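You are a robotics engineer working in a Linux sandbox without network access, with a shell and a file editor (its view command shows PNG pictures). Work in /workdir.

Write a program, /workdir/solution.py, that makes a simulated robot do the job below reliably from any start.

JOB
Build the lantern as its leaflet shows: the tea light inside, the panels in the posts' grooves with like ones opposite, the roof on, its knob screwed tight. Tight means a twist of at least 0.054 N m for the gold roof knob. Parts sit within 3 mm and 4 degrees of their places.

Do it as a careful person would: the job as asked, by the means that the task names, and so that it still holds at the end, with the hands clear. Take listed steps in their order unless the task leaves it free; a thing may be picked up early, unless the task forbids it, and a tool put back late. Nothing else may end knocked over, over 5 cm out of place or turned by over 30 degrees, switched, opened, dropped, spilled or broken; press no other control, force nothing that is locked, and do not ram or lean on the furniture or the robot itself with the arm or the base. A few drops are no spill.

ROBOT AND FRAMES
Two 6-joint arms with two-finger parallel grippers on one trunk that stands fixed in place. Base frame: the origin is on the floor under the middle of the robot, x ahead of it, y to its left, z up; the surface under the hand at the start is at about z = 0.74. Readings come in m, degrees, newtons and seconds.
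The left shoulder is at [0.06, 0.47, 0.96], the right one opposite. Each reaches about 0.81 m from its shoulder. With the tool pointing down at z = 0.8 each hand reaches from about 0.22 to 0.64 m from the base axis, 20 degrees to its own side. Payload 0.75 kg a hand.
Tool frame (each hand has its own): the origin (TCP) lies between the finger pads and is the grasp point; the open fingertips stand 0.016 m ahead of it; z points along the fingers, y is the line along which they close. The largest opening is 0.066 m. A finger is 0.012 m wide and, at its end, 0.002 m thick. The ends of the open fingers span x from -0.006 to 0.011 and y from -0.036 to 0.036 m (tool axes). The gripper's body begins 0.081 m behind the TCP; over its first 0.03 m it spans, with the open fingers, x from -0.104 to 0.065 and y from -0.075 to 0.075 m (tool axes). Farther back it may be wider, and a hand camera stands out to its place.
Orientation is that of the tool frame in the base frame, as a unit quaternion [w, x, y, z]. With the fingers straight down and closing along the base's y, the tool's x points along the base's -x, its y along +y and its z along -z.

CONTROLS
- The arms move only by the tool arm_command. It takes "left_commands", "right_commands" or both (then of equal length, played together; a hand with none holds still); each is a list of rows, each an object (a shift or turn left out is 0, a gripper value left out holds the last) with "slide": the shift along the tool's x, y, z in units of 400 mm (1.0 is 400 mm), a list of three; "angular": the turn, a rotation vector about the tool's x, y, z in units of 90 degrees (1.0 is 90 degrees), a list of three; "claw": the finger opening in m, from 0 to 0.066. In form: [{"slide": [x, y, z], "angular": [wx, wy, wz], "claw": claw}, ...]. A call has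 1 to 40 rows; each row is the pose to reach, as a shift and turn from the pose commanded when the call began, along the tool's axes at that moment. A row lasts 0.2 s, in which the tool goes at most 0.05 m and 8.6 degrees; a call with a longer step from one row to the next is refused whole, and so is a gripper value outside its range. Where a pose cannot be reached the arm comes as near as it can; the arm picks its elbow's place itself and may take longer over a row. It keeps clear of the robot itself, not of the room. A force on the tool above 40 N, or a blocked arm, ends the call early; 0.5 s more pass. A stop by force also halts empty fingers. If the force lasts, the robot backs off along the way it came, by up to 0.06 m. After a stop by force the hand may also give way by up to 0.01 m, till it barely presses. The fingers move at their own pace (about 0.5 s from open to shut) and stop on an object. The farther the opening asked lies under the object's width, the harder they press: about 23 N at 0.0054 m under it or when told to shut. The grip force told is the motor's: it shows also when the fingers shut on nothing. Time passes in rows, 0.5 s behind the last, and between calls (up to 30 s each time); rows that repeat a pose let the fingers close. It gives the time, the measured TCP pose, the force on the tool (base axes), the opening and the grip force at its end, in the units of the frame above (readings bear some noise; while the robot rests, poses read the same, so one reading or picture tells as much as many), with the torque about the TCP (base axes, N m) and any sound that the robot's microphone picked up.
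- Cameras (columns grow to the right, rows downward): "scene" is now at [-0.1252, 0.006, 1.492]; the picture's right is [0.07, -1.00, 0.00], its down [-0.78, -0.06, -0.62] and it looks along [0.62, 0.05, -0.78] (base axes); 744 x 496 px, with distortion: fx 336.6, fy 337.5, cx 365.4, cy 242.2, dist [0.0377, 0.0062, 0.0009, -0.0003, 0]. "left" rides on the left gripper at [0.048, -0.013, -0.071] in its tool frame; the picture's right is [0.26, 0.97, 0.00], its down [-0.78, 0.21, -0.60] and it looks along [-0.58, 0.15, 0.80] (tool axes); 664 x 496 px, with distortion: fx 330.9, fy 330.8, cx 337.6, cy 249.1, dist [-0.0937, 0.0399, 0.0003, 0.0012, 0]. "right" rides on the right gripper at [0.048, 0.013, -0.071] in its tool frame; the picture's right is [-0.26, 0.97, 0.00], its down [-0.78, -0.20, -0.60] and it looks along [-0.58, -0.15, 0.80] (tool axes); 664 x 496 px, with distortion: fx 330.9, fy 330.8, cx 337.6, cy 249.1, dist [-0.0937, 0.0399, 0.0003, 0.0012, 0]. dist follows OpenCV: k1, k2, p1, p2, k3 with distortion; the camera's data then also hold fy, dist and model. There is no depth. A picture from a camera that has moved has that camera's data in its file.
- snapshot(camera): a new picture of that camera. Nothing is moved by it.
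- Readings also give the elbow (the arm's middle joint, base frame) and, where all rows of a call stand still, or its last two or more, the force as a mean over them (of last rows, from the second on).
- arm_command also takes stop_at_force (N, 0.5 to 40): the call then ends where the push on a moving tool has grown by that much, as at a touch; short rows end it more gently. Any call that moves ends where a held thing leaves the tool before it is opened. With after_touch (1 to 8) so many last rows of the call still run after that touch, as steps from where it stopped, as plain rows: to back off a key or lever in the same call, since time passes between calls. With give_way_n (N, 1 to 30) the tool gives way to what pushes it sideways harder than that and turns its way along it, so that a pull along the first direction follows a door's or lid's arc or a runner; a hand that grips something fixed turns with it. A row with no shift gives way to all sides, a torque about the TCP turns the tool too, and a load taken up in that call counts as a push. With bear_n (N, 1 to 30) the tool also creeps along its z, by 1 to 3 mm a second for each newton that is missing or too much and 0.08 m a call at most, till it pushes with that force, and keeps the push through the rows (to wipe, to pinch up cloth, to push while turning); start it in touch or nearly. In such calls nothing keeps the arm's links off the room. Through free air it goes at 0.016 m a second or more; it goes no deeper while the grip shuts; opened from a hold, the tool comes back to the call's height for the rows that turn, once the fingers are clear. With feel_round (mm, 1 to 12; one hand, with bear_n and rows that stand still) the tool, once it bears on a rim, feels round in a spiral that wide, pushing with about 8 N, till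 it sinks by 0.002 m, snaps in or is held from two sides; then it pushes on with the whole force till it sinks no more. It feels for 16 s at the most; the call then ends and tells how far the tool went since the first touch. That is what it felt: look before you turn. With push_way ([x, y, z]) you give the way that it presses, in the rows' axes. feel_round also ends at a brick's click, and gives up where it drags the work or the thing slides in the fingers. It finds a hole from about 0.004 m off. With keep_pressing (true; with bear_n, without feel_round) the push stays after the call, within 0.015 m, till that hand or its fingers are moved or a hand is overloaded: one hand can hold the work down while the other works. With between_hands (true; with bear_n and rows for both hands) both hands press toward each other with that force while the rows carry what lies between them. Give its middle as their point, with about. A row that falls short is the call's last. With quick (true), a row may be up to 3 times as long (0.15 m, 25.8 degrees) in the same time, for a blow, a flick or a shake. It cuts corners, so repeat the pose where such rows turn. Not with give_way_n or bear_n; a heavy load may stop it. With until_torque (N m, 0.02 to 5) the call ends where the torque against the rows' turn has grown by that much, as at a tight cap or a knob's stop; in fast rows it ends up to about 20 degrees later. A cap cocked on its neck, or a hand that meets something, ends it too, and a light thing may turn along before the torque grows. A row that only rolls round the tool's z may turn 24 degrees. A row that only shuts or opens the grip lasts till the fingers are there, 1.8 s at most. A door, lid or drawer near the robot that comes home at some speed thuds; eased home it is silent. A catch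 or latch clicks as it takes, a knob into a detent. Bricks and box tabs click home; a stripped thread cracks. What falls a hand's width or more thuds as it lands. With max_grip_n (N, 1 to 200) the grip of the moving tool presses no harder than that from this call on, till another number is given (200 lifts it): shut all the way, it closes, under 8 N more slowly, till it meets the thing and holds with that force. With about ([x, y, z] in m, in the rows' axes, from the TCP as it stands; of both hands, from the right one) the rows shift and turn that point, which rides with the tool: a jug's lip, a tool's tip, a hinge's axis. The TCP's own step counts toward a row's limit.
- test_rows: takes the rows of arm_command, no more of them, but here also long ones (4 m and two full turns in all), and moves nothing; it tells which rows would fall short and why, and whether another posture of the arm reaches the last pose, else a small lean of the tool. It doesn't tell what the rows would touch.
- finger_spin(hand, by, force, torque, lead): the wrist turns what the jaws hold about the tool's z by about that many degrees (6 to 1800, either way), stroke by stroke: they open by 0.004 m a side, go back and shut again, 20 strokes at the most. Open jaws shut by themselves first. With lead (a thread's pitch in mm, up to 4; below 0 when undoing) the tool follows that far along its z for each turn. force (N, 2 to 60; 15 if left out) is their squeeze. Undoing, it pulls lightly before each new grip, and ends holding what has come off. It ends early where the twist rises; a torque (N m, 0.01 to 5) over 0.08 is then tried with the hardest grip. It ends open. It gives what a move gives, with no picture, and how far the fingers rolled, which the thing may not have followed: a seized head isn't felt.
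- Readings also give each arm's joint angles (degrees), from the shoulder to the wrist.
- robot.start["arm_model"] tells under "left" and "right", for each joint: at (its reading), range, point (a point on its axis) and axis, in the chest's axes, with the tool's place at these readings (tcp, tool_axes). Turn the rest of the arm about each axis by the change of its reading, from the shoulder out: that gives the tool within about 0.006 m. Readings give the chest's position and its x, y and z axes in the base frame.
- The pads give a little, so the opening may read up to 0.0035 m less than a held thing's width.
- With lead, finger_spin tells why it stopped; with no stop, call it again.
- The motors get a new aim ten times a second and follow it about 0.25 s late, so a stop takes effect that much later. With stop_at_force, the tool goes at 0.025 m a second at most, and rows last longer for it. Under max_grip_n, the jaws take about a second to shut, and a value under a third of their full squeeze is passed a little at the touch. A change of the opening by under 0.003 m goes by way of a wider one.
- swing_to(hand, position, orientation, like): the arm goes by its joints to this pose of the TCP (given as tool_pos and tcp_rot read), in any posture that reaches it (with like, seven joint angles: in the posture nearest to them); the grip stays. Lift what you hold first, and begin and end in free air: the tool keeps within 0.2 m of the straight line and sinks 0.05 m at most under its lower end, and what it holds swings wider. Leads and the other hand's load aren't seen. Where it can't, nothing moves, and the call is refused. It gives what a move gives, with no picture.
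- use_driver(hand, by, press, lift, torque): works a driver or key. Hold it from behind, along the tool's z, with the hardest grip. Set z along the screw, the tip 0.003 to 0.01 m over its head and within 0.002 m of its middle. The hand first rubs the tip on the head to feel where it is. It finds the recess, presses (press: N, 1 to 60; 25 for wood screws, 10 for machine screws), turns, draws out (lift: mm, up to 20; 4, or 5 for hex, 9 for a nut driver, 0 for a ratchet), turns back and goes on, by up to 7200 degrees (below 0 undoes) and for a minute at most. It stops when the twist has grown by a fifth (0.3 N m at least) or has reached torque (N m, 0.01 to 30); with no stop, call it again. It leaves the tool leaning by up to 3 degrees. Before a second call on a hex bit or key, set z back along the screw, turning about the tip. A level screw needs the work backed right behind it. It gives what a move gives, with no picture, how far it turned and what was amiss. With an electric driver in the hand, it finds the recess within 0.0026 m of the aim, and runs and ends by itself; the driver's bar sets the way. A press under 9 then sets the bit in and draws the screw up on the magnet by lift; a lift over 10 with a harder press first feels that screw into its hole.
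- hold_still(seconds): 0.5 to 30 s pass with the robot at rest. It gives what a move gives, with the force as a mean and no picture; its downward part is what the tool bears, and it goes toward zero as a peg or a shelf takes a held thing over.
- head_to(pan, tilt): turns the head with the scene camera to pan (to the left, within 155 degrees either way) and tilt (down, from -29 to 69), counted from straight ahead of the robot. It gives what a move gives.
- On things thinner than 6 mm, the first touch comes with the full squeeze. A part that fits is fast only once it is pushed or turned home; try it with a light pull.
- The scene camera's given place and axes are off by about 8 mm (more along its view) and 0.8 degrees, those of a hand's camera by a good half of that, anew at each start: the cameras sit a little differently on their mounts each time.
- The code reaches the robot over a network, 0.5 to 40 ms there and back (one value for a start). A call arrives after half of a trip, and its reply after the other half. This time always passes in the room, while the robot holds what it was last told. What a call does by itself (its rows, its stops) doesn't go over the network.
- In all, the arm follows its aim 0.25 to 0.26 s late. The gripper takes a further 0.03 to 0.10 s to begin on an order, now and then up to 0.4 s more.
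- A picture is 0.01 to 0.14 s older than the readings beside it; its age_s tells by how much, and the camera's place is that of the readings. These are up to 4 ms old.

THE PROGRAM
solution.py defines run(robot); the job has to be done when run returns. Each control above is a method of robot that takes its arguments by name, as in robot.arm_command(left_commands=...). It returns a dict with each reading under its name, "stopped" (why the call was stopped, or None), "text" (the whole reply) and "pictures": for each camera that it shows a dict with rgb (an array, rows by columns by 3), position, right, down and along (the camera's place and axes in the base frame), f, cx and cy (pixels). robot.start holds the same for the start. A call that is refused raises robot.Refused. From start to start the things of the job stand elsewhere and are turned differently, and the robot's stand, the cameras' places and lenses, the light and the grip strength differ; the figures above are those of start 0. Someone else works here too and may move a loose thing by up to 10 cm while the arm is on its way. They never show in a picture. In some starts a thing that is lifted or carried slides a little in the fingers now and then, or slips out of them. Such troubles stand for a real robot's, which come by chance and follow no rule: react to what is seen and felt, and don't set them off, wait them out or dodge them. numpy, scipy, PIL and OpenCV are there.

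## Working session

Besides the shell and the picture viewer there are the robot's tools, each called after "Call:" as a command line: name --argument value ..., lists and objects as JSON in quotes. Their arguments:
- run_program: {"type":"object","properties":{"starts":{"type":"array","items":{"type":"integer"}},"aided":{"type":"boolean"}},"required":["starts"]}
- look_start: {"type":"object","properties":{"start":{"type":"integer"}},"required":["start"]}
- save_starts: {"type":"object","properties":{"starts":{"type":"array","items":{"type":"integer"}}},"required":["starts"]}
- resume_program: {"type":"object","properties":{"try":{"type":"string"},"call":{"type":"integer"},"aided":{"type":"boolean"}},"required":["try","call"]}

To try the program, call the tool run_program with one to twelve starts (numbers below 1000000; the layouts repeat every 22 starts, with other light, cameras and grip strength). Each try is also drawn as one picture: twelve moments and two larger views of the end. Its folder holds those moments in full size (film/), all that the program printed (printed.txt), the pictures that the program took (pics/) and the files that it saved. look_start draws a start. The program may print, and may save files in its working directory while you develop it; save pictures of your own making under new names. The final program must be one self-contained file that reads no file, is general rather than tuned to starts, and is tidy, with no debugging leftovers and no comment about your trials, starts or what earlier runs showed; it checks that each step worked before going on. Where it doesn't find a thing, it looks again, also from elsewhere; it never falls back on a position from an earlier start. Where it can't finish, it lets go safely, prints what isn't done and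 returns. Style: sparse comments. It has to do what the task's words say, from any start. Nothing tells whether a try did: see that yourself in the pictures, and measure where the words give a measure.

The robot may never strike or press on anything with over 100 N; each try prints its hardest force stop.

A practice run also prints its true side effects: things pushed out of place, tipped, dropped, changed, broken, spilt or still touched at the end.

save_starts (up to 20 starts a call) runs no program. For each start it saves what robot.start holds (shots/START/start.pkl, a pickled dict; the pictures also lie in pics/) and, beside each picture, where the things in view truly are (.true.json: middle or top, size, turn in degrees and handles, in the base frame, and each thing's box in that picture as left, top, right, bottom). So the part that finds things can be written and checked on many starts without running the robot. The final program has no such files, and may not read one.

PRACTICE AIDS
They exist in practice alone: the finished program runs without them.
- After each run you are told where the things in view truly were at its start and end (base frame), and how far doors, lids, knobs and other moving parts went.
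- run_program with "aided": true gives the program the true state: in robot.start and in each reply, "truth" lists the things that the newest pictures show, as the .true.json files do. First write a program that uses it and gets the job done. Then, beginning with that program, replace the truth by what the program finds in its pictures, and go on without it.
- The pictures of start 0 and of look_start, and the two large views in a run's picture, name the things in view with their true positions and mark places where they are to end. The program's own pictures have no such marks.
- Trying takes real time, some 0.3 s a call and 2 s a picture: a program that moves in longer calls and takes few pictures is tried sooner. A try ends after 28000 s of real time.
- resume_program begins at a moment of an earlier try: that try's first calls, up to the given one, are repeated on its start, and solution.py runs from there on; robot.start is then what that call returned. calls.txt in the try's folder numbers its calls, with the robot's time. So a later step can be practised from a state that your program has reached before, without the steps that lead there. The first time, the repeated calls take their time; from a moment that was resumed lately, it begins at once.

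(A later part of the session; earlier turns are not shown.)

```bash
cd /workdir/dev; sed -n 358,432p p1_core.py; cat p3_plan.py p4_rig.py
```

```text
        return self.tool(q) @ self.mount()

    def solve(self, T):
        """Readings that put the tool at these poses, and by how many degrees they keep within the limits."""
        T = inv(self.stand()) @ T
        w = T[..., :3, 3] - T[..., :3, 2] * HAND - self.shoulder
        upper, crook = np.linalg.norm(UPPER_ARM), math.atan2(UPPER_ARM[0], UPPER_ARM[2])
        cos = ((w * w).sum(-1) - upper ** 2 - FOREARM ** 2) / (2 * upper * FOREARM)
        bend = np.arccos(np.clip(cos, -1, 0.985))
        waist = np.degrees(np.arctan2(w[..., 1], w[..., 0]))
        lift = np.degrees(np.arctan2(np.hypot(w[..., 0], w[..., 1]), w[..., 2]) - crook
                          - np.arctan2(FOREARM * np.sin(bend), upper + FOREARM * np.cos(bend)))
        elbow = np.degrees(bend + crook)
        M = np.swapaxes(about(2, waist) @ about(1, lift + elbow), -1, -2) @ T[..., :3, :3]
        q = np.stack([self.sign * waist, lift, elbow, self.sign * np.degrees(np.arctan2(M[..., 1, 2], M[..., 0, 2])),
                      np.degrees(np.arccos(np.clip(M[..., 2, 2], -1, 1))),
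                      self.sign * np.degrees(np.arctan2(M[..., 2, 1], -M[..., 2, 0]))], -1)
        q = q - self.slack(q - self.cal[6:12], self.cal)
        q[..., 5] = wrap(q[..., 5])
        room = np.minimum(q - LIMITS[:, 0], LIMITS[:, 1] - q).min(-1)
        return q, np.minimum(np.minimum(room, q[..., 4] - 12), 300 * (0.985 - cos))

    def learn(self, T, information):
        """Refits the arm's errors to all camera poses seen so far, trusting the newest most."""
        self.sights = self.sights[:8] + self.sights[8:][-40:] + [(self.q, T, np.linalg.inv(information) * 4, False)]
        q, seen, spread, earlier = (np.array(v) for v in zip(*self.sights))
        floor = np.tile([0.0015] * 3 + [0.0005] * 3, (len(q), 1))
        floor[-1] /= 12
        white = np.linalg.inv(np.linalg.cholesky(spread + floor[:, :, None] ** 2 * np.eye(6)))

        def misfit(cal):
            now = np.where(earlier[:, None, None], twist(cal[20:]) @ seen, seen)
            return (white @ gap(self.tool(q, cal) @ self.mount(cal), now)[..., None]).ravel()

        for _ in range(3 if (~earlier).sum() < 6 else 1):
            r = misfit(self.cal)
            J = np.array([misfit(self.cal + d) - r for d in np.diag(CAL_SPREAD * 1e-3)]).T * 1e3
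            self.cal = self.cal - CAL_SPREAD * np.linalg.solve(J.T @ J + np.eye(len(CAL_SPREAD)),
                                                               J.T @ r + self.cal / CAL_SPREAD)

    def rebase(self, M):
        """Carries the calibration over to a board that has moved by M."""
        last = twist(self.cal[20:])
        self.sights = [(q, inv(M) @ (last @ T if earlier else T), spread, True) for q, T, spread, earlier in self.sights]
        self.told_stand = inv(M) @ self.told_stand
        self.cal[20:] = 0

    def aims_for(self, path, start=None, push=(0, 0, 0)):
        """Motor aims that make the soft, sticky joints follow this path of readings while the push changes to this one."""
        anchor, aims = self.q if start is None else start, []
        lead = self.aim - anchor + self.sag(anchor) - self.give(anchor, self.push)
        pushes = np.linspace(self.push, push, len(path) + 1)[1:]
        self.push = pushes[-1]
        for q, sag, band in zip(path, self.sag(path), self.band(path)):
            going = np.abs(q - anchor) > 0.04
            way = np.where(going, np.sign(q - anchor), self.way)
            usual = way * band + self.trim[way.astype(int), range(6)]
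            keeps = (way == self.way) & (np.abs(lead - usual) < 0.35 * band)
            lead = np.where(going & ~keeps, usual, lead)
            anchor, self.way = np.where(going, q, anchor), way
            aims.append(q - sag + lead)
        return np.array(aims) + self.give(path, pushes)

    def relax(self):
        """The aim at which the arm stays where it is and pushes on nothing."""
        self.way, self.push = np.zeros(6), np.zeros(3)
        return self.q - self.sag(self.q)

    def adapt(self, start):
        """Learns from a free move how far each joint trails its aim."""
        going = (self.q - start) * self.way > 0.8
        excess = self.aim - self.q + self.sag(self.q) - self.way * self.band(self.q)
        index = self.way.astype(int), range(6)
        self.trim[index] += 0.2 * going * np.clip(excess - self.trim[index], -0.6, 0.6)



# ---------------------------------------------------------------- planning

PAD = np.array([0.0025, 0.0, 0.011])


def hand_balls():
    """Balls that fill the gripper: centre, radius and the side to which each moves as the fingers open."""
    balls, z = [], 14.5
    while z > -62:
        s = (16 - z) / 68
        r = 1.5 + 12 * min(s, 1)
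        low, high = -5 - 23 * s + r, 10.5 + 19.5 * s - r
        balls += [(x, side * r, z, r, side) for side in (-1, 1) for x in np.linspace(low, high, math.ceil((high - low) / r / 1.5) + 1)]
        z -= 1.3 * r
    for xs, ys, zs, r in (((-17, 0, 17), np.linspace(-63, 63, 7), (-88,), 20), ((49,), (-13, 0, 13), (-82,), 18),
                          ((-92, -62), (-6, 6), (-116,), 25), ((0,), (0,), (-125, -160, -200), 36)):
        balls += [(*centre, r, 0) for centre in itertools.product(xs, ys, zs)]
    balls = np.array(balls)
    return balls[:, :3] / 1e3, balls[:, 3] / 1e3, np.outer(balls[:, 4], (0, 0.5, 0))


BALLS, BALL_RADII, BALL_TRAVEL = hand_balls()


def grips(spots, yaws, leans, pad=PAD):
    """Tool poses in a part's frame that put the finger pads on one of these spots."""
    axes = [hand_axes(yaw, lean) for yaw in yaws for lean in leans]
    return np.array([pose(spot - R @ pad, R) for spot in np.array(spots) / 1e3 for R in axes])


class Part:
    """A piece of the kit: where it is, how it may be gripped, by what turn it repeats and what patch of colour it makes."""

    def __init__(self, name, shape, width, grips, symmetry, patch, T=None):
        self.name, self.shape, self.width, self.grips, self.symmetry, self.patch = name, shape, width, grips, symmetry, patch
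        self.T, self.play = T, None
        self.opening = min(width + 0.016, 0.062)
        self.outline = shape.points[::max(1, len(shape.points) // 120)]
        self.done = False

    def turns(self, T):
        return [T @ upright((0, 0, 0), yaw) for yaw in range(0, 360, self.symmetry)]


QUARTERS, AROUND = range(0, 360, 90), range(0, 360, 15)
SCREWING_GRIPS = grips([(0, 0, 15)], AROUND, (0,), PAD * UP)


def kit():
    leans, wide = range(-15, 50, 5), range(-20, 51, 10)
    return (Part("tea light", LIGHT, 0.0378, grips([(0, 0, 14), (0, 0, 16.5)], AROUND, wide), 30, ("white", 0.014, 0.02)),
            [Part("post", POST, 0.016, grips([(0, 0, 88)], QUARTERS, leans), 360, ("wood", 0.008, 0.008), pose(seat))
             for seat in RACK_SEATS],
            [Part("panel", PANELS["white"], 0.003, grips([(0, y, z) for y in (-10, 0, 10) for z in (78, 84)], (90, 270), leans),
                  180, None, pose(seat)) for seat in STAND_SEATS],
            Part("roof", ROOF, 0.0298, grips([(0, 0, 42), (0, 0, 45)], QUARTERS, range(-45, 50, 5)), 90, ("green", 0.014, 0.06)),
            Part("knob", KNOB, 0.0248, grips([(0, 0, 15)], AROUND, wide), 30, ("gold", 0.017, 0.013)))


def clearance(arm, q, opening, obstacles, load=None):
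    """For each set of joint readings, how far the arm and the points it carries stay from the obstacles."""
    q = np.atleast_2d(q)
    T, stand = arm.tool(q), arm.stand()
    elbow, wrist = (moved(stand, p)[:, None] for p in arm.chain(q + arm.slack(q, arm.cal))[:2])
    local = np.vstack([BALLS + BALL_TRAVEL * opening] + ([] if load is None else [load]))
    points = np.concatenate([local @ np.swapaxes(T[:, :3, :3], 1, 2) + T[:, None, :3, 3],
                             elbow + (wrist - elbow) * np.linspace(0, 0.85, 7)[:, None]], 1)
    radii = np.r_[BALL_RADII, np.zeros(len(local) - len(BALLS)), [0.04] * 7]
    least = np.full(points.shape[:2], 0.05)
    for shape, at in obstacles:
        near = np.linalg.norm(points - moved(at, shape.middle), axis=2) - radii < shape.radius + 0.05
        if near.any():
            least[near] = np.minimum(least[near], shape.distance(at, points[near]) - np.broadcast_to(radii, near.shape)[near])
    return least.min(1)


def bulk(arm):
    """An arm as obstacles for the other one."""
    stand = arm.stand()
    joints = moved(stand, [arm.shoulder, *arm.chain(arm.q)[:2]])
    links = [pose(a, Rotation.align_vectors([b - a], [UP])[0].as_matrix()) for a, b in zip(joints, joints[1:])]
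    return [(HAND_BULK, arm.tool())] + [(LINK_BULK, T) for T in links]


def raised(T, heights):
    """The poses T (one or many), each lifted by each of the heights."""
    T = np.repeat(np.asarray(T)[..., None, :, :], len(heights), -3)
    T[..., 2, 3] += heights
    return T


def strain(q, room):
    """How poorly a posture suits fine work: a stretched arm or a straight wrist follows its aim roughly."""
    stretch = 1 / np.sin(np.radians(np.maximum(q[..., 2] - 11, 4)) / 2)
    return np.maximum(stretch, 1.4) + (np.maximum(50 - q[..., 4], 0) / 30) ** 2 + np.maximum(8 - room, 0) / 8


def cheapest(costs, extra, patience=400):
    """The index with the least sum of a known cost and a further one that is dear to work out."""
    best, least = None, np.inf
    for flat in np.argsort(costs, axis=None)[:patience]:
        index = np.unravel_index(flat, costs.shape)
        if costs[index] >= least - 0.05:
            break
        total = costs[index] + extra(*index)
        if total < least:
            best, least = index, total
    return best, least


def tightness(room, wanted=0.008):
    return np.inf if room < 0.0012 else 3 * max(1 - room / wanted, 0) ** 2


def plan_move(arm, part, goals, obstacles, rise, options=None, care=1.0):
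    """The cost, grip and goal with which this arm best takes the part up and lowers it from rise above a goal."""
    options = part.grips if options is None else options
    pick, pick_room = arm.solve(raised(part.T @ options, (0, 0.012, 0.03, 0.05)))
    put, put_room = arm.solve(raised(np.array(goals)[None] @ options[:, None], np.linspace(0, rise, 4)))
    lean = np.degrees(np.arcsin((np.array(goals)[None] @ options[:, None])[..., 2, 0]))
    off_centre = np.linalg.norm(moved(np.eye(4), options[:, :3, :3] @ PAD + options[:, :3, 3])[:, :2], axis=1)
    costs = care * strain(put, put_room).mean(-1) + (0.3 * strain(pick, pick_room)[:, 0] + 15 * off_centre)[:, None] \
        + (np.abs(lean + 12) / 35) ** 2
    costs[(put_room.min(-1) < 0) | (pick_room[:, :3].min(-1) < 0)[:, None]] = np.inf
    pick_costs = {}

    def collisions(i, k):
        if i not in pick_costs:
            pick_costs[i] = tightness(min(clearance(arm, pick[i], part.opening, obstacles).min(),
                                          clearance(arm, pick[i, 1:], part.opening, [(part.shape, part.T)]).min() + 0.004))
        if pick_costs[i] == np.inf:
            return np.inf
        return pick_costs[i] + tightness(clearance(arm, put[i, k], part.width + 0.01, obstacles).min(), 0.005)

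    index, cost = cheapest(costs, collisions, 3000)
    return (cost, None, None) if index is None else (cost, options[index[0]], goals[index[1]])


def between(arm, a, b, step=0.015):
    """Joint readings from a (left out) to b, no farther apart than the step."""
    ends = arm.chain(np.array([a, b]))[2]
    length = max(np.linalg.norm(ends[0, :3, 3] - ends[1, :3, 3]), np.abs(b - a).max() * 0.0035)
    n = max(1, math.ceil(length / step))
    return a + np.outer(np.arange(1, n + 1) / n, b - a)


def plan_path(arm, goal, opening, obstacles, load=None):
    """Joint readings that lead up from where the arm is, across and down to the goal, clear of the obstacles."""
    heights = np.arange(17) * 0.0125
    up, down = (arm.solve(raised(arm.tool(q), heights))[0] for q in (arm.q, goal))
    for column, q in ((up, arm.q), (down, goal)):
        column[:, 5] = np.clip(q[5] + wrap(column[:, 5] - q[5]), *LIMITS[5])
        column[:, 4] = np.maximum(column[:, 4], 8)
    up_room, down_room = (clearance(arm, column, opening, obstacles, load) for column in (up, down))

    def usable(room):
        return [k for k in (0, 2, 4, 7, 10, 13, 16) if room[:k + 1].min() > min(room[0], 0.004) - 0.003]

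    best = (-np.inf, None)
    for i, k, hump in sorted(itertools.product(usable(up_room), usable(down_room), (0, 8, 18, 30)),
                             key=lambda c: c[0] + c[1] + 0.8 * c[2]):
        ends = min(up_room[i], down_room[k])
        if ends <= best[0]:
            continue
        across = between(arm, up[i], down[k])
        across[:, 1] -= hump * np.abs(np.sin(np.pi * np.arange(1, len(across) + 1) / len(across))) ** 0.6
        room = min(ends, clearance(arm, across, opening, obstacles, load).min())
        if room > best[0]:
            best = room, np.vstack([up[1:i + 1][::-2][::-1], across[::-2][::-1], down[:k][::2][::-1]])
        if room > 0.018:
            break
    if best[0] < 0.004:
        raise Trouble("no free way for the arm")
    return best[1]


def plan_view(arm, point, distances, obstacles, screens, side=None):
    """Joint readings from which the hand's camera sees this point, if wanted along a given compass direction."""
    mount = arm.mount()
    sight = mount[:3, :3] @ unit(np.array([0, -0.25, 1]))
    axes = np.array([hand_axes(yaw, lean) for yaw in range(0, 360, 20) for lean in range(-40, 41, 10)])
    T = np.tile(np.eye(4), (len(distances), len(axes), 1, 1))
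    T[..., :3, :3] = axes
    eyes = point - np.array(distances)[:, None, None] * (axes @ sight)
    T[..., :3, 3] = eyes - axes @ mount[:3, 3]
    q, room = arm.solve(T)
    way = axes @ sight
    wanted = -UP if side is None else unit(np.r_[about(2, side)[:2, 0], -1.6])
    costs = 6 * (1 - way @ wanted) + 0.15 * strain(q, room) + np.abs(q - arm.q).max(-1) / 250 + 0.3 * np.arange(len(distances))[:, None]
    costs[room < 2] = np.inf
    probes = point + box((0.024, 0.024, 0.012))

    def hindrance(i, k):
        hidden = np.zeros(len(probes), bool)
        for shape, at in screens:
            hidden |= shape.hides(at, probes, eyes[i, k])
        return 4 * hidden.mean() + tightness(clearance(arm, q[i, k], arm.width, obstacles)[0] - 0.015, 0.02)

    index, _ = cheapest(costs, hindrance)
    if index is None:
        raise Trouble("no place to look from")
    return q[index]


# ---------------------------------------------------------------- moving and looking

class Rig:
    """The robot, moved and read in the board's frame."""

    def __init__(self, robot):
        self.robot = robot
        self.left, self.right = self.arms = [Arm(name, robot.start) for name in ("left", "right")]
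        self.reply = robot.start

    def take(self, reply):
        self.reply = reply
        for arm in self.arms:
            arm.read(reply)

    def command(self, aims, claw=None, **options):
        """Plays each arm's motor aims together; False if the call was cut short."""
        self.take(self.robot.arm_command(**{arm.name + "_commands": arm.rows(part, claw) for arm, part in aims.items()}, **options))
        reply = self.reply
        if reply["stopped"] or "as far as the arm can" in reply["text"]:
            note("cut short", reply["stopped"], [l for l in reply["text"].split("\n") if not l.startswith(("left_", "right_", "chest", "head"))])
            for arm in aims:
                self.anchor(arm)
            self.reply = reply
            return False
        for arm, part in aims.items():
            arm.aim = part[-1]
        return True

    def anchor(self, arm):
        """Makes the arm's aim known again, where it stands."""
        arm.aim = arm.relax()
        T = arm.chain(arm.aim)[2]
        x, y, z, w = Rotation.from_matrix(T[:3, :3]).as_quat().tolist()
        try:
            self.take(self.robot.swing_to(hand=arm.name, position=T[:3, 3].tolist(), orientation=[w, x, y, z],
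                                          like=np.insert(arm.aim, 2, 0).tolist()))
        except self.robot.Refused:
            note("anchor refused")
            arm.aim = arm.q.copy()

    def follow(self, arm, path, claw=None, free=True, push=(0, 0, 0), **options):
        start, aims = arm.q, arm.spaced(arm.aims_for(np.asarray(path), push=push))
        for first in range(0, len(aims), 40):
            if not self.command({arm: aims[first:first + 40]}, claw, **options):
                return False
        if free:
            arm.adapt(start)
        return True

    def glide(self, arm, T, step=0.012, **options):
        """Moves the tool straight to T."""
        start = arm.tool()
        d = gap(start, T)
        n = max(1, math.ceil(max(np.linalg.norm(d[3:]), 0.15 * np.linalg.norm(d[:3])) / step))
        path, room = arm.solve(np.array([nudged(start, d * k / n) for k in range(1, n + 1)]))
        if room[-1] < -4 or np.abs(path[-1] - arm.q).max() > 120:
            raise Trouble("a pose is out of reach")
        return self.follow(arm, path, **options)

    def grip(self, arm, width, **options):
        self.command({arm: [arm.aim]}, width, **options)

    def look(self, arm):
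        """A picture from the hand, placed by the board's grid where that shows."""
        reply = self.robot.snapshot(camera=arm.name)
        pic = Picture(reply["pictures"][arm.name], arm.camera())
        guess = pic.T
        found = len(arm.sights) > 2 and locate_by_grid(pic, True) or locate_by_grid(pic, False)
        if found:
            pic.T = found[0]
            if len(arm.sights) > 1 or settle_cell(pic):
                arm.learn(pic.T, found[1])
            else:
                found = None
        note("look", arm.name, "miss", gap(guess, pic.T) * ([57.3] * 3 + [1e3] * 3) if found else None)
        pic.placed, pic.T = bool(found), arm.camera()
        keep(pic, arm, reply)
        return pic
```

```bash
cd /workdir/dev; cat p5_find.py dbg.py e11.py mk.sh
```

```text
# ---------------------------------------------------------------- finding things

def locate_board(pic):
    """The board's pose in the robot's frame; the scene picture is then placed in the board's frame."""
    value = pic.blue().astype(np.float32) - (likeness(pic.hue, HUES["wood"]) > 0.3)
    cell, best = 0.006, (0, None)
    grid = np.stack(np.meshgrid(np.arange(-0.45, 0.45, cell), np.arange(-0.85, 0.85, cell), 0, indexing="ij"), -1)[:, :, 0]
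    for yaw in range(-45, 46, 3):
        points = moved(upright([0.5, 0, TABLE_HEIGHT + BOARD[2]], yaw), grid)
        uv = pic.project(points)
        cover = cv2.blur(sample(value, uv) * pic.inside(uv), tuple(int(n) for n in BOARD[1::-1] / cell))
        if cover.max() > best[0]:
            best = cover.max(), upright(points[np.unravel_index(cover.argmax(), cover.shape)], yaw)
    if best[0] < 0.15:
        raise Trouble("the board is not in view")
    fit = Fit(PLATE_TOP, best[1], play((0.8, 0.8, 2), (10, 10, 6)), [pic])
    note("board", best[0], fit.support, fit.seen, fit.T[:3, 3], yaw_of(fit.T), tilt_of(fit.T))
    if fit.support < 0.3:
        raise Trouble("the board's edges are not clear")
    pic.T = inv(fit.T) @ pic.told
    eye, way = pic.told[:3, 3], fit.T[:3, 3] - pic.told[:3, 3]
    return upright(eye + way * (best[1][2, 3] - eye[2]) / way[2], yaw_of(fit.T))


def silhouettes(pic, things):
    mask = np.zeros(pic.rgb.shape[:2], np.uint8)
    for shape, T in things:
        for solid in shape.solids:
            points = moved(T, solid)
            if ((points - pic.T[:3, 3]) @ pic.T[:3, 2]).min() > 0.02:
                cv2.fillConvexPoly(mask, cv2.convexHull(pic.project(points).round().astype(np.int32)), 1)
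    return cv2.dilate(mask, np.ones((3, 3), np.uint8)) > 0


def level_at(xy):
    return np.where((np.abs(xy) < BOARD[:2] / 2).all(-1), 0, -BOARD[2])


def likely_places(part, pics, things, count=4):
    """Places where the pictures agree on a patch of the part's colour and size."""
    colour, height, radius = part.patch
    xy = np.stack(np.meshgrid(np.arange(-0.28, 0.3, 0.003), np.arange(-0.48, 0.5, 0.003), indexing="ij"), -1)
    points = np.dstack([xy, level_at(xy) + height])
    total, weight = np.zeros(xy.shape[:2]), np.full(xy.shape[:2], 0.7)
    for pic in pics:
        free = ~pic.robot & ~silhouettes(pic, things)
        like = likeness(pic.hue, HUES[colour]) * free
        if colour == "white":
            like *= np.clip(pic.soft.min(2) / 45 - 1.5, 0, 1)
        sums = cv2.integral(np.dstack([like, free]).astype(np.float32), sdepth=cv2.CV_64F)
        depth = (points - pic.T[:3, 3]) @ pic.T[:3, 2]
        uv, r = pic.project(points) + 0.5, pic.K[0, 0] * radius / np.maximum(depth, 0.05)

        def within(scale):
            low, high = (np.clip(uv + s * scale * r[..., None], 0, free.shape[::-1]).round().astype(int) for s in (-1, 1))
            return sums[high[..., 1], high[..., 0]] - sums[low[..., 1], high[..., 0]] \
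                - sums[high[..., 1], low[..., 0]] + sums[low[..., 1], low[..., 0]]

        core, rim = within(0.65), within(1.6) - within(1.15)
        share = np.minimum(core[..., 1] / (1.3 * r) ** 2, 1) * np.minimum(rim[..., 1] / (1.5 * r) ** 2, 1) * (depth > 0.05)
        total += share * (core[..., 0] / (core[..., 1] + 1) - rim[..., 0] / (rim[..., 1] + 1))
        weight += share
    score, places = total / weight, []
    while len(places) < count and score.max() > 0.12:
        places.append(xy[np.unravel_index(score.argmax(), score.shape)])
        note("   place", part.name, places[-1] * 1e3, score.max())
        score[np.linalg.norm(xy - places[-1], axis=2) < 1.5 * radius] = 0
    return places


def resting_poses(part, xy):
    """Ways in which a loose part may stand at this place, each with the spread to allow for."""
    _, height, radius = part.patch
    over = np.abs(xy) - BOARD[:2] / 2
    square = part.symmetry == 90
    slack = 2 + 80 * radius
    for yaw in (0, 30, 60) if square else (0,):
        yield upright(np.r_[xy, level_at(xy)], yaw), play((0, 0, 10 * square), (slack, slack, 0))
        if abs(over.max()) < radius:
            tip = spin(np.cross(UP, unit(np.r_[np.sign(xy) * (over > -radius), 0])) * math.atan2(BOARD[2], 1.3 * radius))
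            R = tip @ about(2, yaw)
            yield pose(np.r_[xy, height - 0.004] - R[:, 2] * height, R), play((5, 5, 10 * square), (slack, slack, 2), UP * height)


def best_pictures(shape, T, pics, things, count=3):
    def worth(pic):
        edges = Edges(shape, T, pic, things)
        return (edges.weight * (sample(pic.robot.view(np.uint8), edges.uv[None])[0] == 0)).sum() if len(edges.uv) else 0

    return sorted(pics, key=worth, reverse=True)[:count]


def merit(fit):
    return fit.support * min(1.0, fit.seen / 30) ** 0.5


def search(part, pics, things):
    """The best fit of a loose part to the pictures, wherever it lies, or None."""
    best, most = None, 0.4
    for xy in likely_places(part, pics, things):
        poses = list(resting_poses(part, xy))
        views = best_pictures(part.shape, poses[0][0], pics, things)
        for T, spread in poses:
            fit = Fit(part.shape, T, spread, views, things)
            worth = merit(fit) * (1 if tilt_of(T) < 0.1 else 0.9)
            note("     fit", show(fit.T), fit.support, fit.seen)
            if worth > most:
                best, most = fit, worth
        if most > 0.6:
            break
    return best


import os, pickle
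np.set_printoptions(precision=2, suppress=True, linewidth=220)
_out = open('out.txt', 'w') if 'runs' in os.getcwd() else None
_n = [0]; _truth = {}
U6 = np.array([57.3] * 3 + [1e3] * 3)
def show(T): return np.r_[T[:3, 3] * 1e3, yaw_of(T), tilt_of(T)]
def note(*a):
    print(*[round(float(x), 3) if isinstance(x, (float, np.floating)) else x for x in a], file=_out, flush=True)
def keep(pic, arm, reply):
    if _out is None: return
    _n[0] += 1
    d = {k: v for k, v in vars(pic).items() if k in ('K', 'dist', 'T', 'told', 'placed')}
    d['png'] = cv2.imencode('.png', pic.rgb)[1]; d['truth'] = reply.get('truth'); d['name'] = 'scene'
    if arm: d.update(name=arm.name, q=arm.q, cal=arm.cal, mount=arm.mount(), tool=arm.tool(), width=arm.width)
    pic.number = _n[0]; pic.truth = d['truth']
    note('  pic', _n[0])
    with open('pic%03d.pkl' % _n[0], 'wb') as f: pickle.dump(d, f)
    if d['truth'] and arm and _B: tell(d['truth'])
_B = []
def tell(truth):
    b = _B[0]; base = [t for t in truth if t['name'] == 'lantern base']
    if base: _truth['base'] = base[0]
    if 'base' not in _truth: return
    B = upright(np.array(_truth['base']['centre']) - [0, 0, 0.009], _truth['base']['yaw'] + 90); s = ''
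    for t in truth:
        p = moved(inv(B), t['centre']) * 1e3
        if np.abs(p[:2]).max() < 70 and any(n in t['name'] for n in ('light', 'post', 'panel', 'roof')):
            line = '%s(%.0f %.0f z%.0f y%.0f t%.0f) ' % (t['name'].split()[-1], p[0], p[1], (t['foot_top_z'][0] - 0.752) * 1e3, t['yaw'] - _truth['base']['yaw'] - 90, t['tilt'])
            if line not in _truth.setdefault('seen', set()): s += line; _truth['seen'].add(line)
    if s: note('    TRUE', s)
class Counted:
    def __init__(s, robot, n=0): s.r, s.n, s.start, s.Refused = robot, n, robot.start, robot.Refused
    def __getattr__(s, k):
        def call(**a):
            s.n += 1; return getattr(s.r, k)(**a)
        return call
def shapes(): return [POST, LIGHT, ROOF, KNOB, *PANELS.values()]
def save(b, tag):
    d = {k: v for k, v in vars(b).items() if k not in ('robot', 'pictures', 'reply')}
    class P(pickle.Pickler):
        def persistent_id(s, o): return shapes().index(o) if isinstance(o, Shape) else None
        def reducer_override(s, o): return (globals_new, (type(o).__name__,), vars(o)) if isinstance(o, (Arm, Part)) and 0 else NotImplemented
    flat = dict(d); arms = [vars(a) for a in b.arms]; parts = [vars(p) for p in b.parts]
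    for k in ('left', 'right', 'arms', 'arm', 'light', 'posts', 'panels', 'roof', 'knob', 'parts'): flat.pop(k, None)
    flat['held'] = b.parts.index(b.held) if b.held else None
    with open('state_%s.pkl' % tag, 'wb') as f: P(f).dump((flat, arms, parts, b.robot.n, dict(_truth), b.robot.start['arm_model'] if 'arm_model' in b.robot.start else None))
    note('=== state', tag, 'call', b.robot.n, 't', b.reply['time_s'])
def restore(robot, path):
    class U(pickle.Unpickler):
        def persistent_load(s, i): return shapes()[i]
    flat, arms, parts, n, tr, _ = U(open(path, 'rb')).load()
    b = Builder.__new__(Builder); vars(b).update(flat); b.robot = Counted(robot, n); b.reply = robot.start; b.pictures = []
    b.left, b.right = b.arms = [Arm.__new__(Arm) for _ in arms]
    for a, v in zip(b.arms, arms): a.push = np.zeros(3); vars(a).update(v); a.cal = np.r_[a.cal, np.zeros(len(CAL_SPREAD) - len(a.cal))]
    b.light, b.posts, b.panels, b.roof, b.knob = kit(); b.parts = [b.light, *b.posts, *b.panels, b.roof, b.knob]
    for p, v in zip(b.parts, parts): vars(p).update({k: x for k, x in v.items() if k not in ('grips',)})
    b.held = None if b.held is None else b.parts[b.held]; b.arm = b.right
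    _truth.update(tr); _B.append(b); return b


def run(robot):
    if RESUME: b = restore(robot, '/workdir/runs/%s/state_%s.pkl' % RESUME)
    else: b = Builder(Counted(robot)); _B.append(b)
    steps = [('survey', b.survey), ('in', b.move_in), ('light', b.put_light)] + [('post%d' % k, lambda p=p: b.put_post(p)) for k, p in enumerate(b.posts)] \
        + [('panel%d' % k, lambda k=k: b.put_panel(sorted(b.panels, key=lambda p: p.shape is PANELS['red'])[k])) for k in range(4)] + [('roof', b.put_roof), ('back', b.move_back)]
    names = [n for n, _ in steps]
    for name, step in steps[names.index(RESUME[1]) + 1 if RESUME else 0:]:
        try: step()
        except Exception: save(b, 'crash'); raise
        save(b, name)
        if name == STOP: return
#!/bin/bash
cd /workdir/dev; cat p[0-9]*.py dbg.py "$@" > ../solution.py
```

```bash
cd /workdir/dev; cat p6_build.py
```

```text
# ---------------------------------------------------------------- the job

WORK_PLACE, LONGEST_SLIDE = np.array([0.39, -0.25]), np.array([0.078, 0.33])
BOARD_DRAG, HOLD_OPENING = 11.0, 0.032
LIGHT_SEAT, POST_SEAT, PANEL_SEAT, POST_TOP, ROOF_SEAT, KNOB_SEAT = 0.012, 0.005, 0.018, 0.118, 0.1115, 0.0505
STANDING_POST, STANDING_PANEL = play((1, 1, 2), (0.6, 0.6, 0)), play((0.5, 2, 1), (0.7, 2.5, 0))


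class Builder(Rig):
    def __init__(self, robot):
        super().__init__(robot)
        self.light, self.posts, self.panels, self.roof, self.knob = kit()
        self.parts = [self.light, *self.posts, *self.panels, self.roof, self.knob]
        self.base = pose(NEST)
        self.board = self.home = None
        self.held = self.hold = None
        self.pictures = []

    def things(self, *without):
        """Shapes and poses of all that stands on the board."""
        return [(holder, np.eye(4)) for holder in HOLDERS] + [(BASE, self.base)] * (BASE not in without) + \
            [(part.shape, part.T) for part in self.parts if part.T is not None and part not in without and part is not self.held]

    def obstacles(self, arm, *without):
        other = self.left if arm is self.right else self.right
        return self.things(*without) + bulk(other) + [(PLATE, np.eye(4)), (TABLE, np.eye(4)), (ROBOT_STAND, arm.stand()),
                                                      (SURROUNDINGS, inv(self.board) @ self.home)]

    def travel(self, arm, q, claw=None):
        load = None if self.held is None else moved(self.hold, self.held.outline)
        path = plan_path(arm, q, max(arm.width, claw or 0), self.obstacles(arm), load)
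        if not self.follow(arm, path, claw):
            raise Trouble("the arm was stopped on its way")

    def park(self, arm):
        q = arm.solve(arm.stand() @ pose([0.29, -0.56 * arm.sign, 1.03], hand_axes(0)))[0]
        if np.abs(q - arm.q).max() > 5:
            self.travel(arm, q)

    def view(self, arm, point, distances=(0.27, 0.32), side=None):
        self.travel(arm, plan_view(arm, np.asarray(point), distances, self.obstacles(arm), self.things(), side), 0.066)
        return self.look(arm)

    def overview(self):
        """A scene picture in the board's frame, and the board's pose in the robot's."""
        reply = self.robot.snapshot(camera="scene")
        pic = Picture(reply["pictures"]["scene"])
        T = locate_board(pic)
        keep(pic, None, reply)
        return pic, T

    # ---- finding the kit

    def survey(self):
        self.board = self.home = locate_board(Picture(self.robot.start["pictures"]["scene"]))
        for arm in self.arms:
            arm.told_stand = inv(self.board)
        for arm in sorted(self.arms, key=lambda a: -abs(a.tool()[1, 3])):
            self.park(arm)
        pic, self.board = self.overview()
        self.home, self.pictures = self.board, [pic]
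        for arm, views in ((self.left, (((0.04, 0.03), -30), ((0.0, 0.06), -110), ((0.12, 0.24), 100), ((-0.08, 0.25), 170))),
                           (self.right, (((0.04, -0.03), 30), ((0.0, -0.06), 110), ((0.12, -0.22), -100), ((-0.08, -0.22), 170),
                                         ((-0.09, -0.2), -20)))):
            arm.told_stand = inv(self.board)
            self.pictures += [self.view(arm, (x, y, 0), side=side) for (x, y), side in views]
            self.park(arm)
        for post in self.posts:
            self.identify(post, [(POST, upright(post.T[:3, 3], yaw)) for yaw in QUARTERS], STANDING_POST)
        for panel in self.panels:
            self.identify(panel, [(shape, panel.T) for shape in PANELS.values()], STANDING_PANEL)
        for part in (self.roof, self.light, self.knob):
            self.settle(part, search(part, self.pictures, self.things(part)))

    def identify(self, part, kinds, spread):
        """Tells which of these shapes and poses the part in a holder has."""
        things = self.things(part)
        views = best_pictures(part.shape, part.T, self.pictures, things, 4)
        fits = [Fit(shape, T, spread, views, things) for shape, T in kinds]
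        best = max(fits, key=lambda fit: fit.score - 0.55 * fit.seen)
        part.shape = kinds[fits.index(best)][0]
        self.settle(part, best if best.support > 0.4 else None)

    def settle(self, part, fit):
        part.T, part.play = (fit.T, fit.given) if fit else (None, None)
        note("found", part.name, fit and show(fit.T), fit and fit.support)

    def find(self, part):
        """Looks for a part that is not where it was, first from above and then from the hands."""
        last, part.T = part.T, None
        raise Trouble("cannot find the " + part.name)

    # ---- sliding the board

    def move_in(self):
        """Slides the board to where the right arm reaches everything with a well bent elbow."""
        self.slide_board(upright(np.r_[np.maximum(WORK_PLACE, self.home[:2, 3] - LONGEST_SLIDE), self.home[2, 3]]))
        self.park(self.left)

    def move_back(self):
        self.slide_board(shifted(self.home, [-0.008, -0.012, 0]))

    def slide_board(self, target):
        """Grips the two outer panel stands and slides the board to this pose in the robot's frame."""
        for _ in range(4):
            M = inv(self.board) @ target
            if np.linalg.norm(M[:2, 3]) < 0.02 and abs(yaw_of(M)) < 4:
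                return
            holds = {arm: self.plan_hold(arm, M, self.things()[len(HOLDERS):]) for arm in self.arms}
            for arm, T in holds.items():
                self.travel(arm, arm.solve(shifted(T, 0.05 * UP))[0], HOLD_OPENING)
                self.look(arm)
                self.glide(arm, shifted(T, 0.008 * UP))
                self.glide(arm, T, 0.004)
                note("at hold", gap(T, arm.tool()) * U6)
            self.drag_board(M)
            for arm in self.arms:
                self.glide(arm, shifted(arm.tool(), 0.14 * UP), 0.02)
            board = self.overview()[1]
            for arm in self.arms:
                arm.rebase(inv(self.board) @ board)
            self.board = board
        raise Trouble("the board does not slide")

    def plan_hold(self, arm, M, things):
        """The tool pose in which this hand best grips its stand for a move of the board by M."""
        x, y, _ = max(STAND_SEATS, key=lambda seat: -arm.sign * seat[1])
        fixed = [(SURROUNDINGS, inv(self.board) @ self.home), (ROBOT_STAND, arm.stand())]
        best, least = None, np.inf
        for lean, out in itertools.product(range(0, 45, 5), np.arange(-0.02, 0.0251, 0.0025)):
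            T = pose((x, y - arm.sign * out, 0.004 + lean * 1e-4), hand_axes(90 * arm.sign, lean)) @ pose((-PAD[0], 0, -0.016))
            q, room = arm.solve(np.vstack([raised(T, (0, 0.015, 0.03, 0.06)), [M @ T]]))
            free = min(clearance(arm, q[:4], HOLD_OPENING, things).min(), clearance(arm, q, HOLD_OPENING, fixed).min() + 0.002)
            cost = tightness(free, 0.02) + 0.2 * strain(q, room).mean() + 5 * abs(out)
            if room.min() > 0 and cost < least:
                best, least = T, cost
        note("hold", arm.name, least, best is not None and (show(best), 180 - tilt_of(best)))
        if best is None:
            raise OutOfReach("there is no room to take hold of the board")
        return best

    def drag_board(self, M):
        """Moves the board slowly, so that nothing rattles; the trailing hand pushes and neither pulls off its stand."""
        way = gap(np.eye(4), M)
        steps = math.ceil(max(np.linalg.norm(way[3:]), 0.3 * abs(way[2])) / 0.004)
        x, y, _ = unit(way[3:]) * BOARD_DRAG
        self.command({arm: [arm.aim] for arm in self.arms}, 0)
        paths = {arm: arm.solve(np.array([twist(way * k / steps) for k in range(steps + 1)]) @ arm.tool())[0] for arm in self.arms}
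        for rows in [[0] * 4] + [range(k, min(k + 12, steps) + 1) for k in range(0, steps, 12)]:
            if not all(0.015 < arm.width < 0.024 for arm in self.arms) or not self.command(
                    {arm: arm.aims_for(path[rows][1:], path[rows][0], (x / 2, arm.sign * (2 + max(arm.sign * y, 0)), 2))
                     for arm, path in paths.items()}):
                break
            note("  push", *[x for arm, path in paths.items() for x in (gap(arm.tool(path[rows][-1]), arm.tool())[3:] * 1e3, arm.force.round(), arm.width * 1e3)])
        self.command({arm: np.linspace(arm.aim, arm.relax(), 4) for arm in self.arms})
        self.command({arm: [arm.aim] for arm in self.arms}, HOLD_OPENING)

    # ---- taking and placing

    def pick(self, arm, part, goals, rise, options=None, care=1.0):
        """Takes the part in a grip that suits one of the goals, and returns that goal."""
        for _ in range(5):
            cost, grip, goal = plan_move(arm, part, goals, self.obstacles(arm, part), rise, options, care)
            if grip is None:
                raise OutOfReach("the " + part.name + " is out of reach")
            note("plan", part.name, cost, show(part.T), "->", show(goal), "lean", tilt_of(grip) - 180, moved(grip, PAD) * 1e3)
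            planned = part.T
            self.travel(arm, arm.solve(shifted(planned @ grip, 0.04 * UP))[0], part.opening)
            fit = Fit(part.shape, planned, part.play, [self.look(arm)], self.things(part))
            note("close fit", show(fit.T), fit.support, fit.seen)
            if merit(fit) < 0.45:
                self.find(part)
                continue
            part.T = fit.T
            if np.linalg.norm(gap(planned, fit.T) * ([0.06] * 3 + [1] * 3)) < 0.006:
                break
        else:
            raise Trouble("the " + part.name + " does not stay in place")
        T = part.T @ grip
        self.glide(arm, shifted(T, 0.008 * UP))
        self.glide(arm, T, 0.004)
        note("at grip", gap(T, arm.tool()) * U6)
        if np.linalg.norm(gap(T, arm.tool())[3:]) > 0.002:
            self.glide(arm, T, 0.004)
            note("at grip", gap(T, arm.tool()) * U6)
        self.grip(arm, 0)
        note("width", arm.width * 1e3, gap(T, arm.tool()) * U6)
        if not part.width - 0.004 < arm.width < part.width + 0.003:
            self.let_go(arm, part.opening)
            raise Trouble("the " + part.name + " was not gripped")
        off = moved(inv(arm.tool()), T[:3, 3])
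        self.held, self.hold = part, pose(off * [1, 0, 1]) @ inv(grip)
        self.glide(arm, shifted(arm.tool(), 0.03 * UP), 0.008)
        return goal

    def let_go(self, arm, opening):
        if self.held:
            self.held.T, self.held = self.carried(arm), None
        if arm.push.any():
            self.follow(arm, [arm.q], free=False)
        self.grip(arm, opening)
        self.glide(arm, shifted(arm.tool(), 0.045 * UP))

    def carry(self, arm, T, step=0.005, **options):
        done = self.glide(arm, T @ inv(self.hold), step, **options)
        note("  carry", T[2, 3] * 1e3, gap(T, arm.tool() @ self.hold) * U6, arm.force.round(), round(arm.width * 1e3, 1))
        return done

    def track(self, arm):
        """Looks how the held part sits in the fingers."""
        pic, part = self.look(arm), self.held
        R, p = self.hold[:3, :3], self.hold[:3, 3]
        to_part = np.block([[R.T, np.zeros((3, 3))], [-R.T @ np.cross(np.eye(3), p), R.T]])
        best = None
        for wide in (1, 4):
            spread = to_part @ play((1.2, 2.5 * wide, 1.2), (1.5 * wide, 0.6, 1.5 * wide), PAD)
            fit = Fit(part.shape, arm.tool() @ self.hold, spread, [pic], self.things())
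            note("held fit", gap(self.hold, inv(arm.tool()) @ fit.T) * U6, fit.support, fit.seen)
            best = fit if best is None or fit.support > best.support + 0.05 else best
            if best.support > 0.62:
                break
        if merit(best) < 0.35:
            raise Trouble("the " + part.name + " is not seen in the fingers")
        self.hold = inv(arm.tool()) @ best.T
        return pic

    def insert(self, arm, goal, mouth, anchor):
        """Lowers the held part into an opening whose mouth lies this far above the goal.

        The anchor tells from a picture where the thing with the opening is; the goal is given in its frame."""
        self.travel(arm, arm.solve(shifted(anchor(None) @ goal, (mouth + 0.014) * UP) @ inv(self.hold))[0])
        for attempt in range(10):
            if attempt < 3 or attempt % 2 == 0:
                T = anchor(self.track(arm)) @ goal
            self.hover(arm, shifted(T, (mouth + 0.004) * UP))
            self.carry(arm, shifted(T, max(mouth - 0.007, -0.001) * UP), 0.003, free=False)
            if self.carried(arm)[2, 3] < T[2, 3] + mouth - 0.003:
                break
            self.carry(arm, shifted(T, (mouth + 0.012) * UP), free=False)
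        else:
            raise Trouble("the " + self.held.name + " does not go in")
        self.carry(arm, T, 0.008, free=False)
        for force in (4, 9):
            self.glide(arm, shifted(arm.tool(), (T[2, 3] - self.carried(arm)[2, 3]) * UP), 0.001, free=False, push=-force * UP)
            note("  press", force, gap(T, self.carried(arm)) * U6, arm.force.round())
            if self.carried(arm)[2, 3] < T[2, 3] + 0.0015:
                break
        return T

    def hover(self, arm, T):
        """Brings the held part down to T, anew from above if it arrives off to the side."""
        for lift in (0.008, 0.008, 0):
            self.carry(arm, T, 0.004)
            if not lift or np.linalg.norm(gap(T, self.carried(arm))[3:5]) < 0.0013:
                return
            self.carry(arm, shifted(T, lift * UP))

    def carried(self, arm):
        return arm.tool() @ self.hold

    def base_in(self, pic):
        if pic is not None:
            fit = Fit(BASE, self.base, play((0, 0, 0.3), (0.4, 0.4, 0)), [pic],
                      self.things(BASE) + [(self.held.shape, self.arm.tool() @ self.hold)])
            note("base fit", show(fit.T), fit.support, fit.seen)
            if merit(fit) > 0.45:
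                self.base = fit.T
        return self.base

    def check(self, arm, part, T, spread, slack=0.002):
        """Looks whether the part that was let go stands at T."""
        fit = Fit(part.shape, T, spread, [self.look(arm)], self.things(part))
        off = np.linalg.norm(moved(fit.T, part.shape.middle) - moved(T, part.shape.middle))
        note("check", part.name, gap(T, fit.T) * U6, fit.support, fit.seen)
        part.done = merit(fit) > 0.4 and off < slack and tilt_of(fit.T) < 3
        part.T, part.play = fit.T, spread
        if not part.done:
            raise Trouble("the " + part.name + " is not in its place")

    def fit_part(self, part, goals, mouth, spread, slack=0.002):
        """Fetches a part and seats it at one of the goals, which are given in the base's frame."""
        arm = self.arm = self.right
        goal = inv(self.base) @ self.pick(arm, part, [self.base @ T for T in goals], mouth + 0.014)
        T = self.insert(arm, goal, mouth, self.base_in)
        self.let_go(arm, part.width + 0.012)
        self.check(arm, part, T, spread, slack)
        return goal

    def put_light(self):
        self.fit_part(self.light, self.light.turns(pose(UP * LIGHT_SEAT)), BASE_TOP - LIGHT_SEAT, play((4, 4, 0), (1.5, 1.5, 2)))

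    def put_post(self, post):
        goals = [upright(np.r_[0.042 * corner, POST_SEAT], 90 * k) for k, corner in enumerate(CORNERS)]
        self.fit_part(post, self.vacant(goals), BASE_TOP - POST_SEAT, play((1.5, 1.5, 2), (0.5, 0.5, 4)), 0.0028)

    def put_panel(self, panel):
        yaw = 0 if panel.shape is PANELS["white"] else 90
        goals = [upright((0, 0, 0), yaw + turn) @ pose((0.042, 0, PANEL_SEAT)) for turn in (0, 180)]
        self.fit_part(panel, [T for goal in self.vacant(goals) for T in panel.turns(goal)], POST_TOP - PANEL_SEAT,
                      play((1, 1.5, 1), (1, 1, 4)), 0.0028)

    def put_roof(self):
        self.fit_part(self.roof, self.roof.turns(pose(UP * ROOF_SEAT)), POST_TOP - ROOF_SEAT, play((2, 2, 2), (2, 2, 3)), 0.003)

    def vacant(self, goals):
        taken = np.array([part.T[:2, 3] for part in self.parts if part.done] + [(1, 1)])
        return [T for T in goals if np.linalg.norm(taken - (self.base @ T)[:2, 3], axis=1).min() > 0.01]
```

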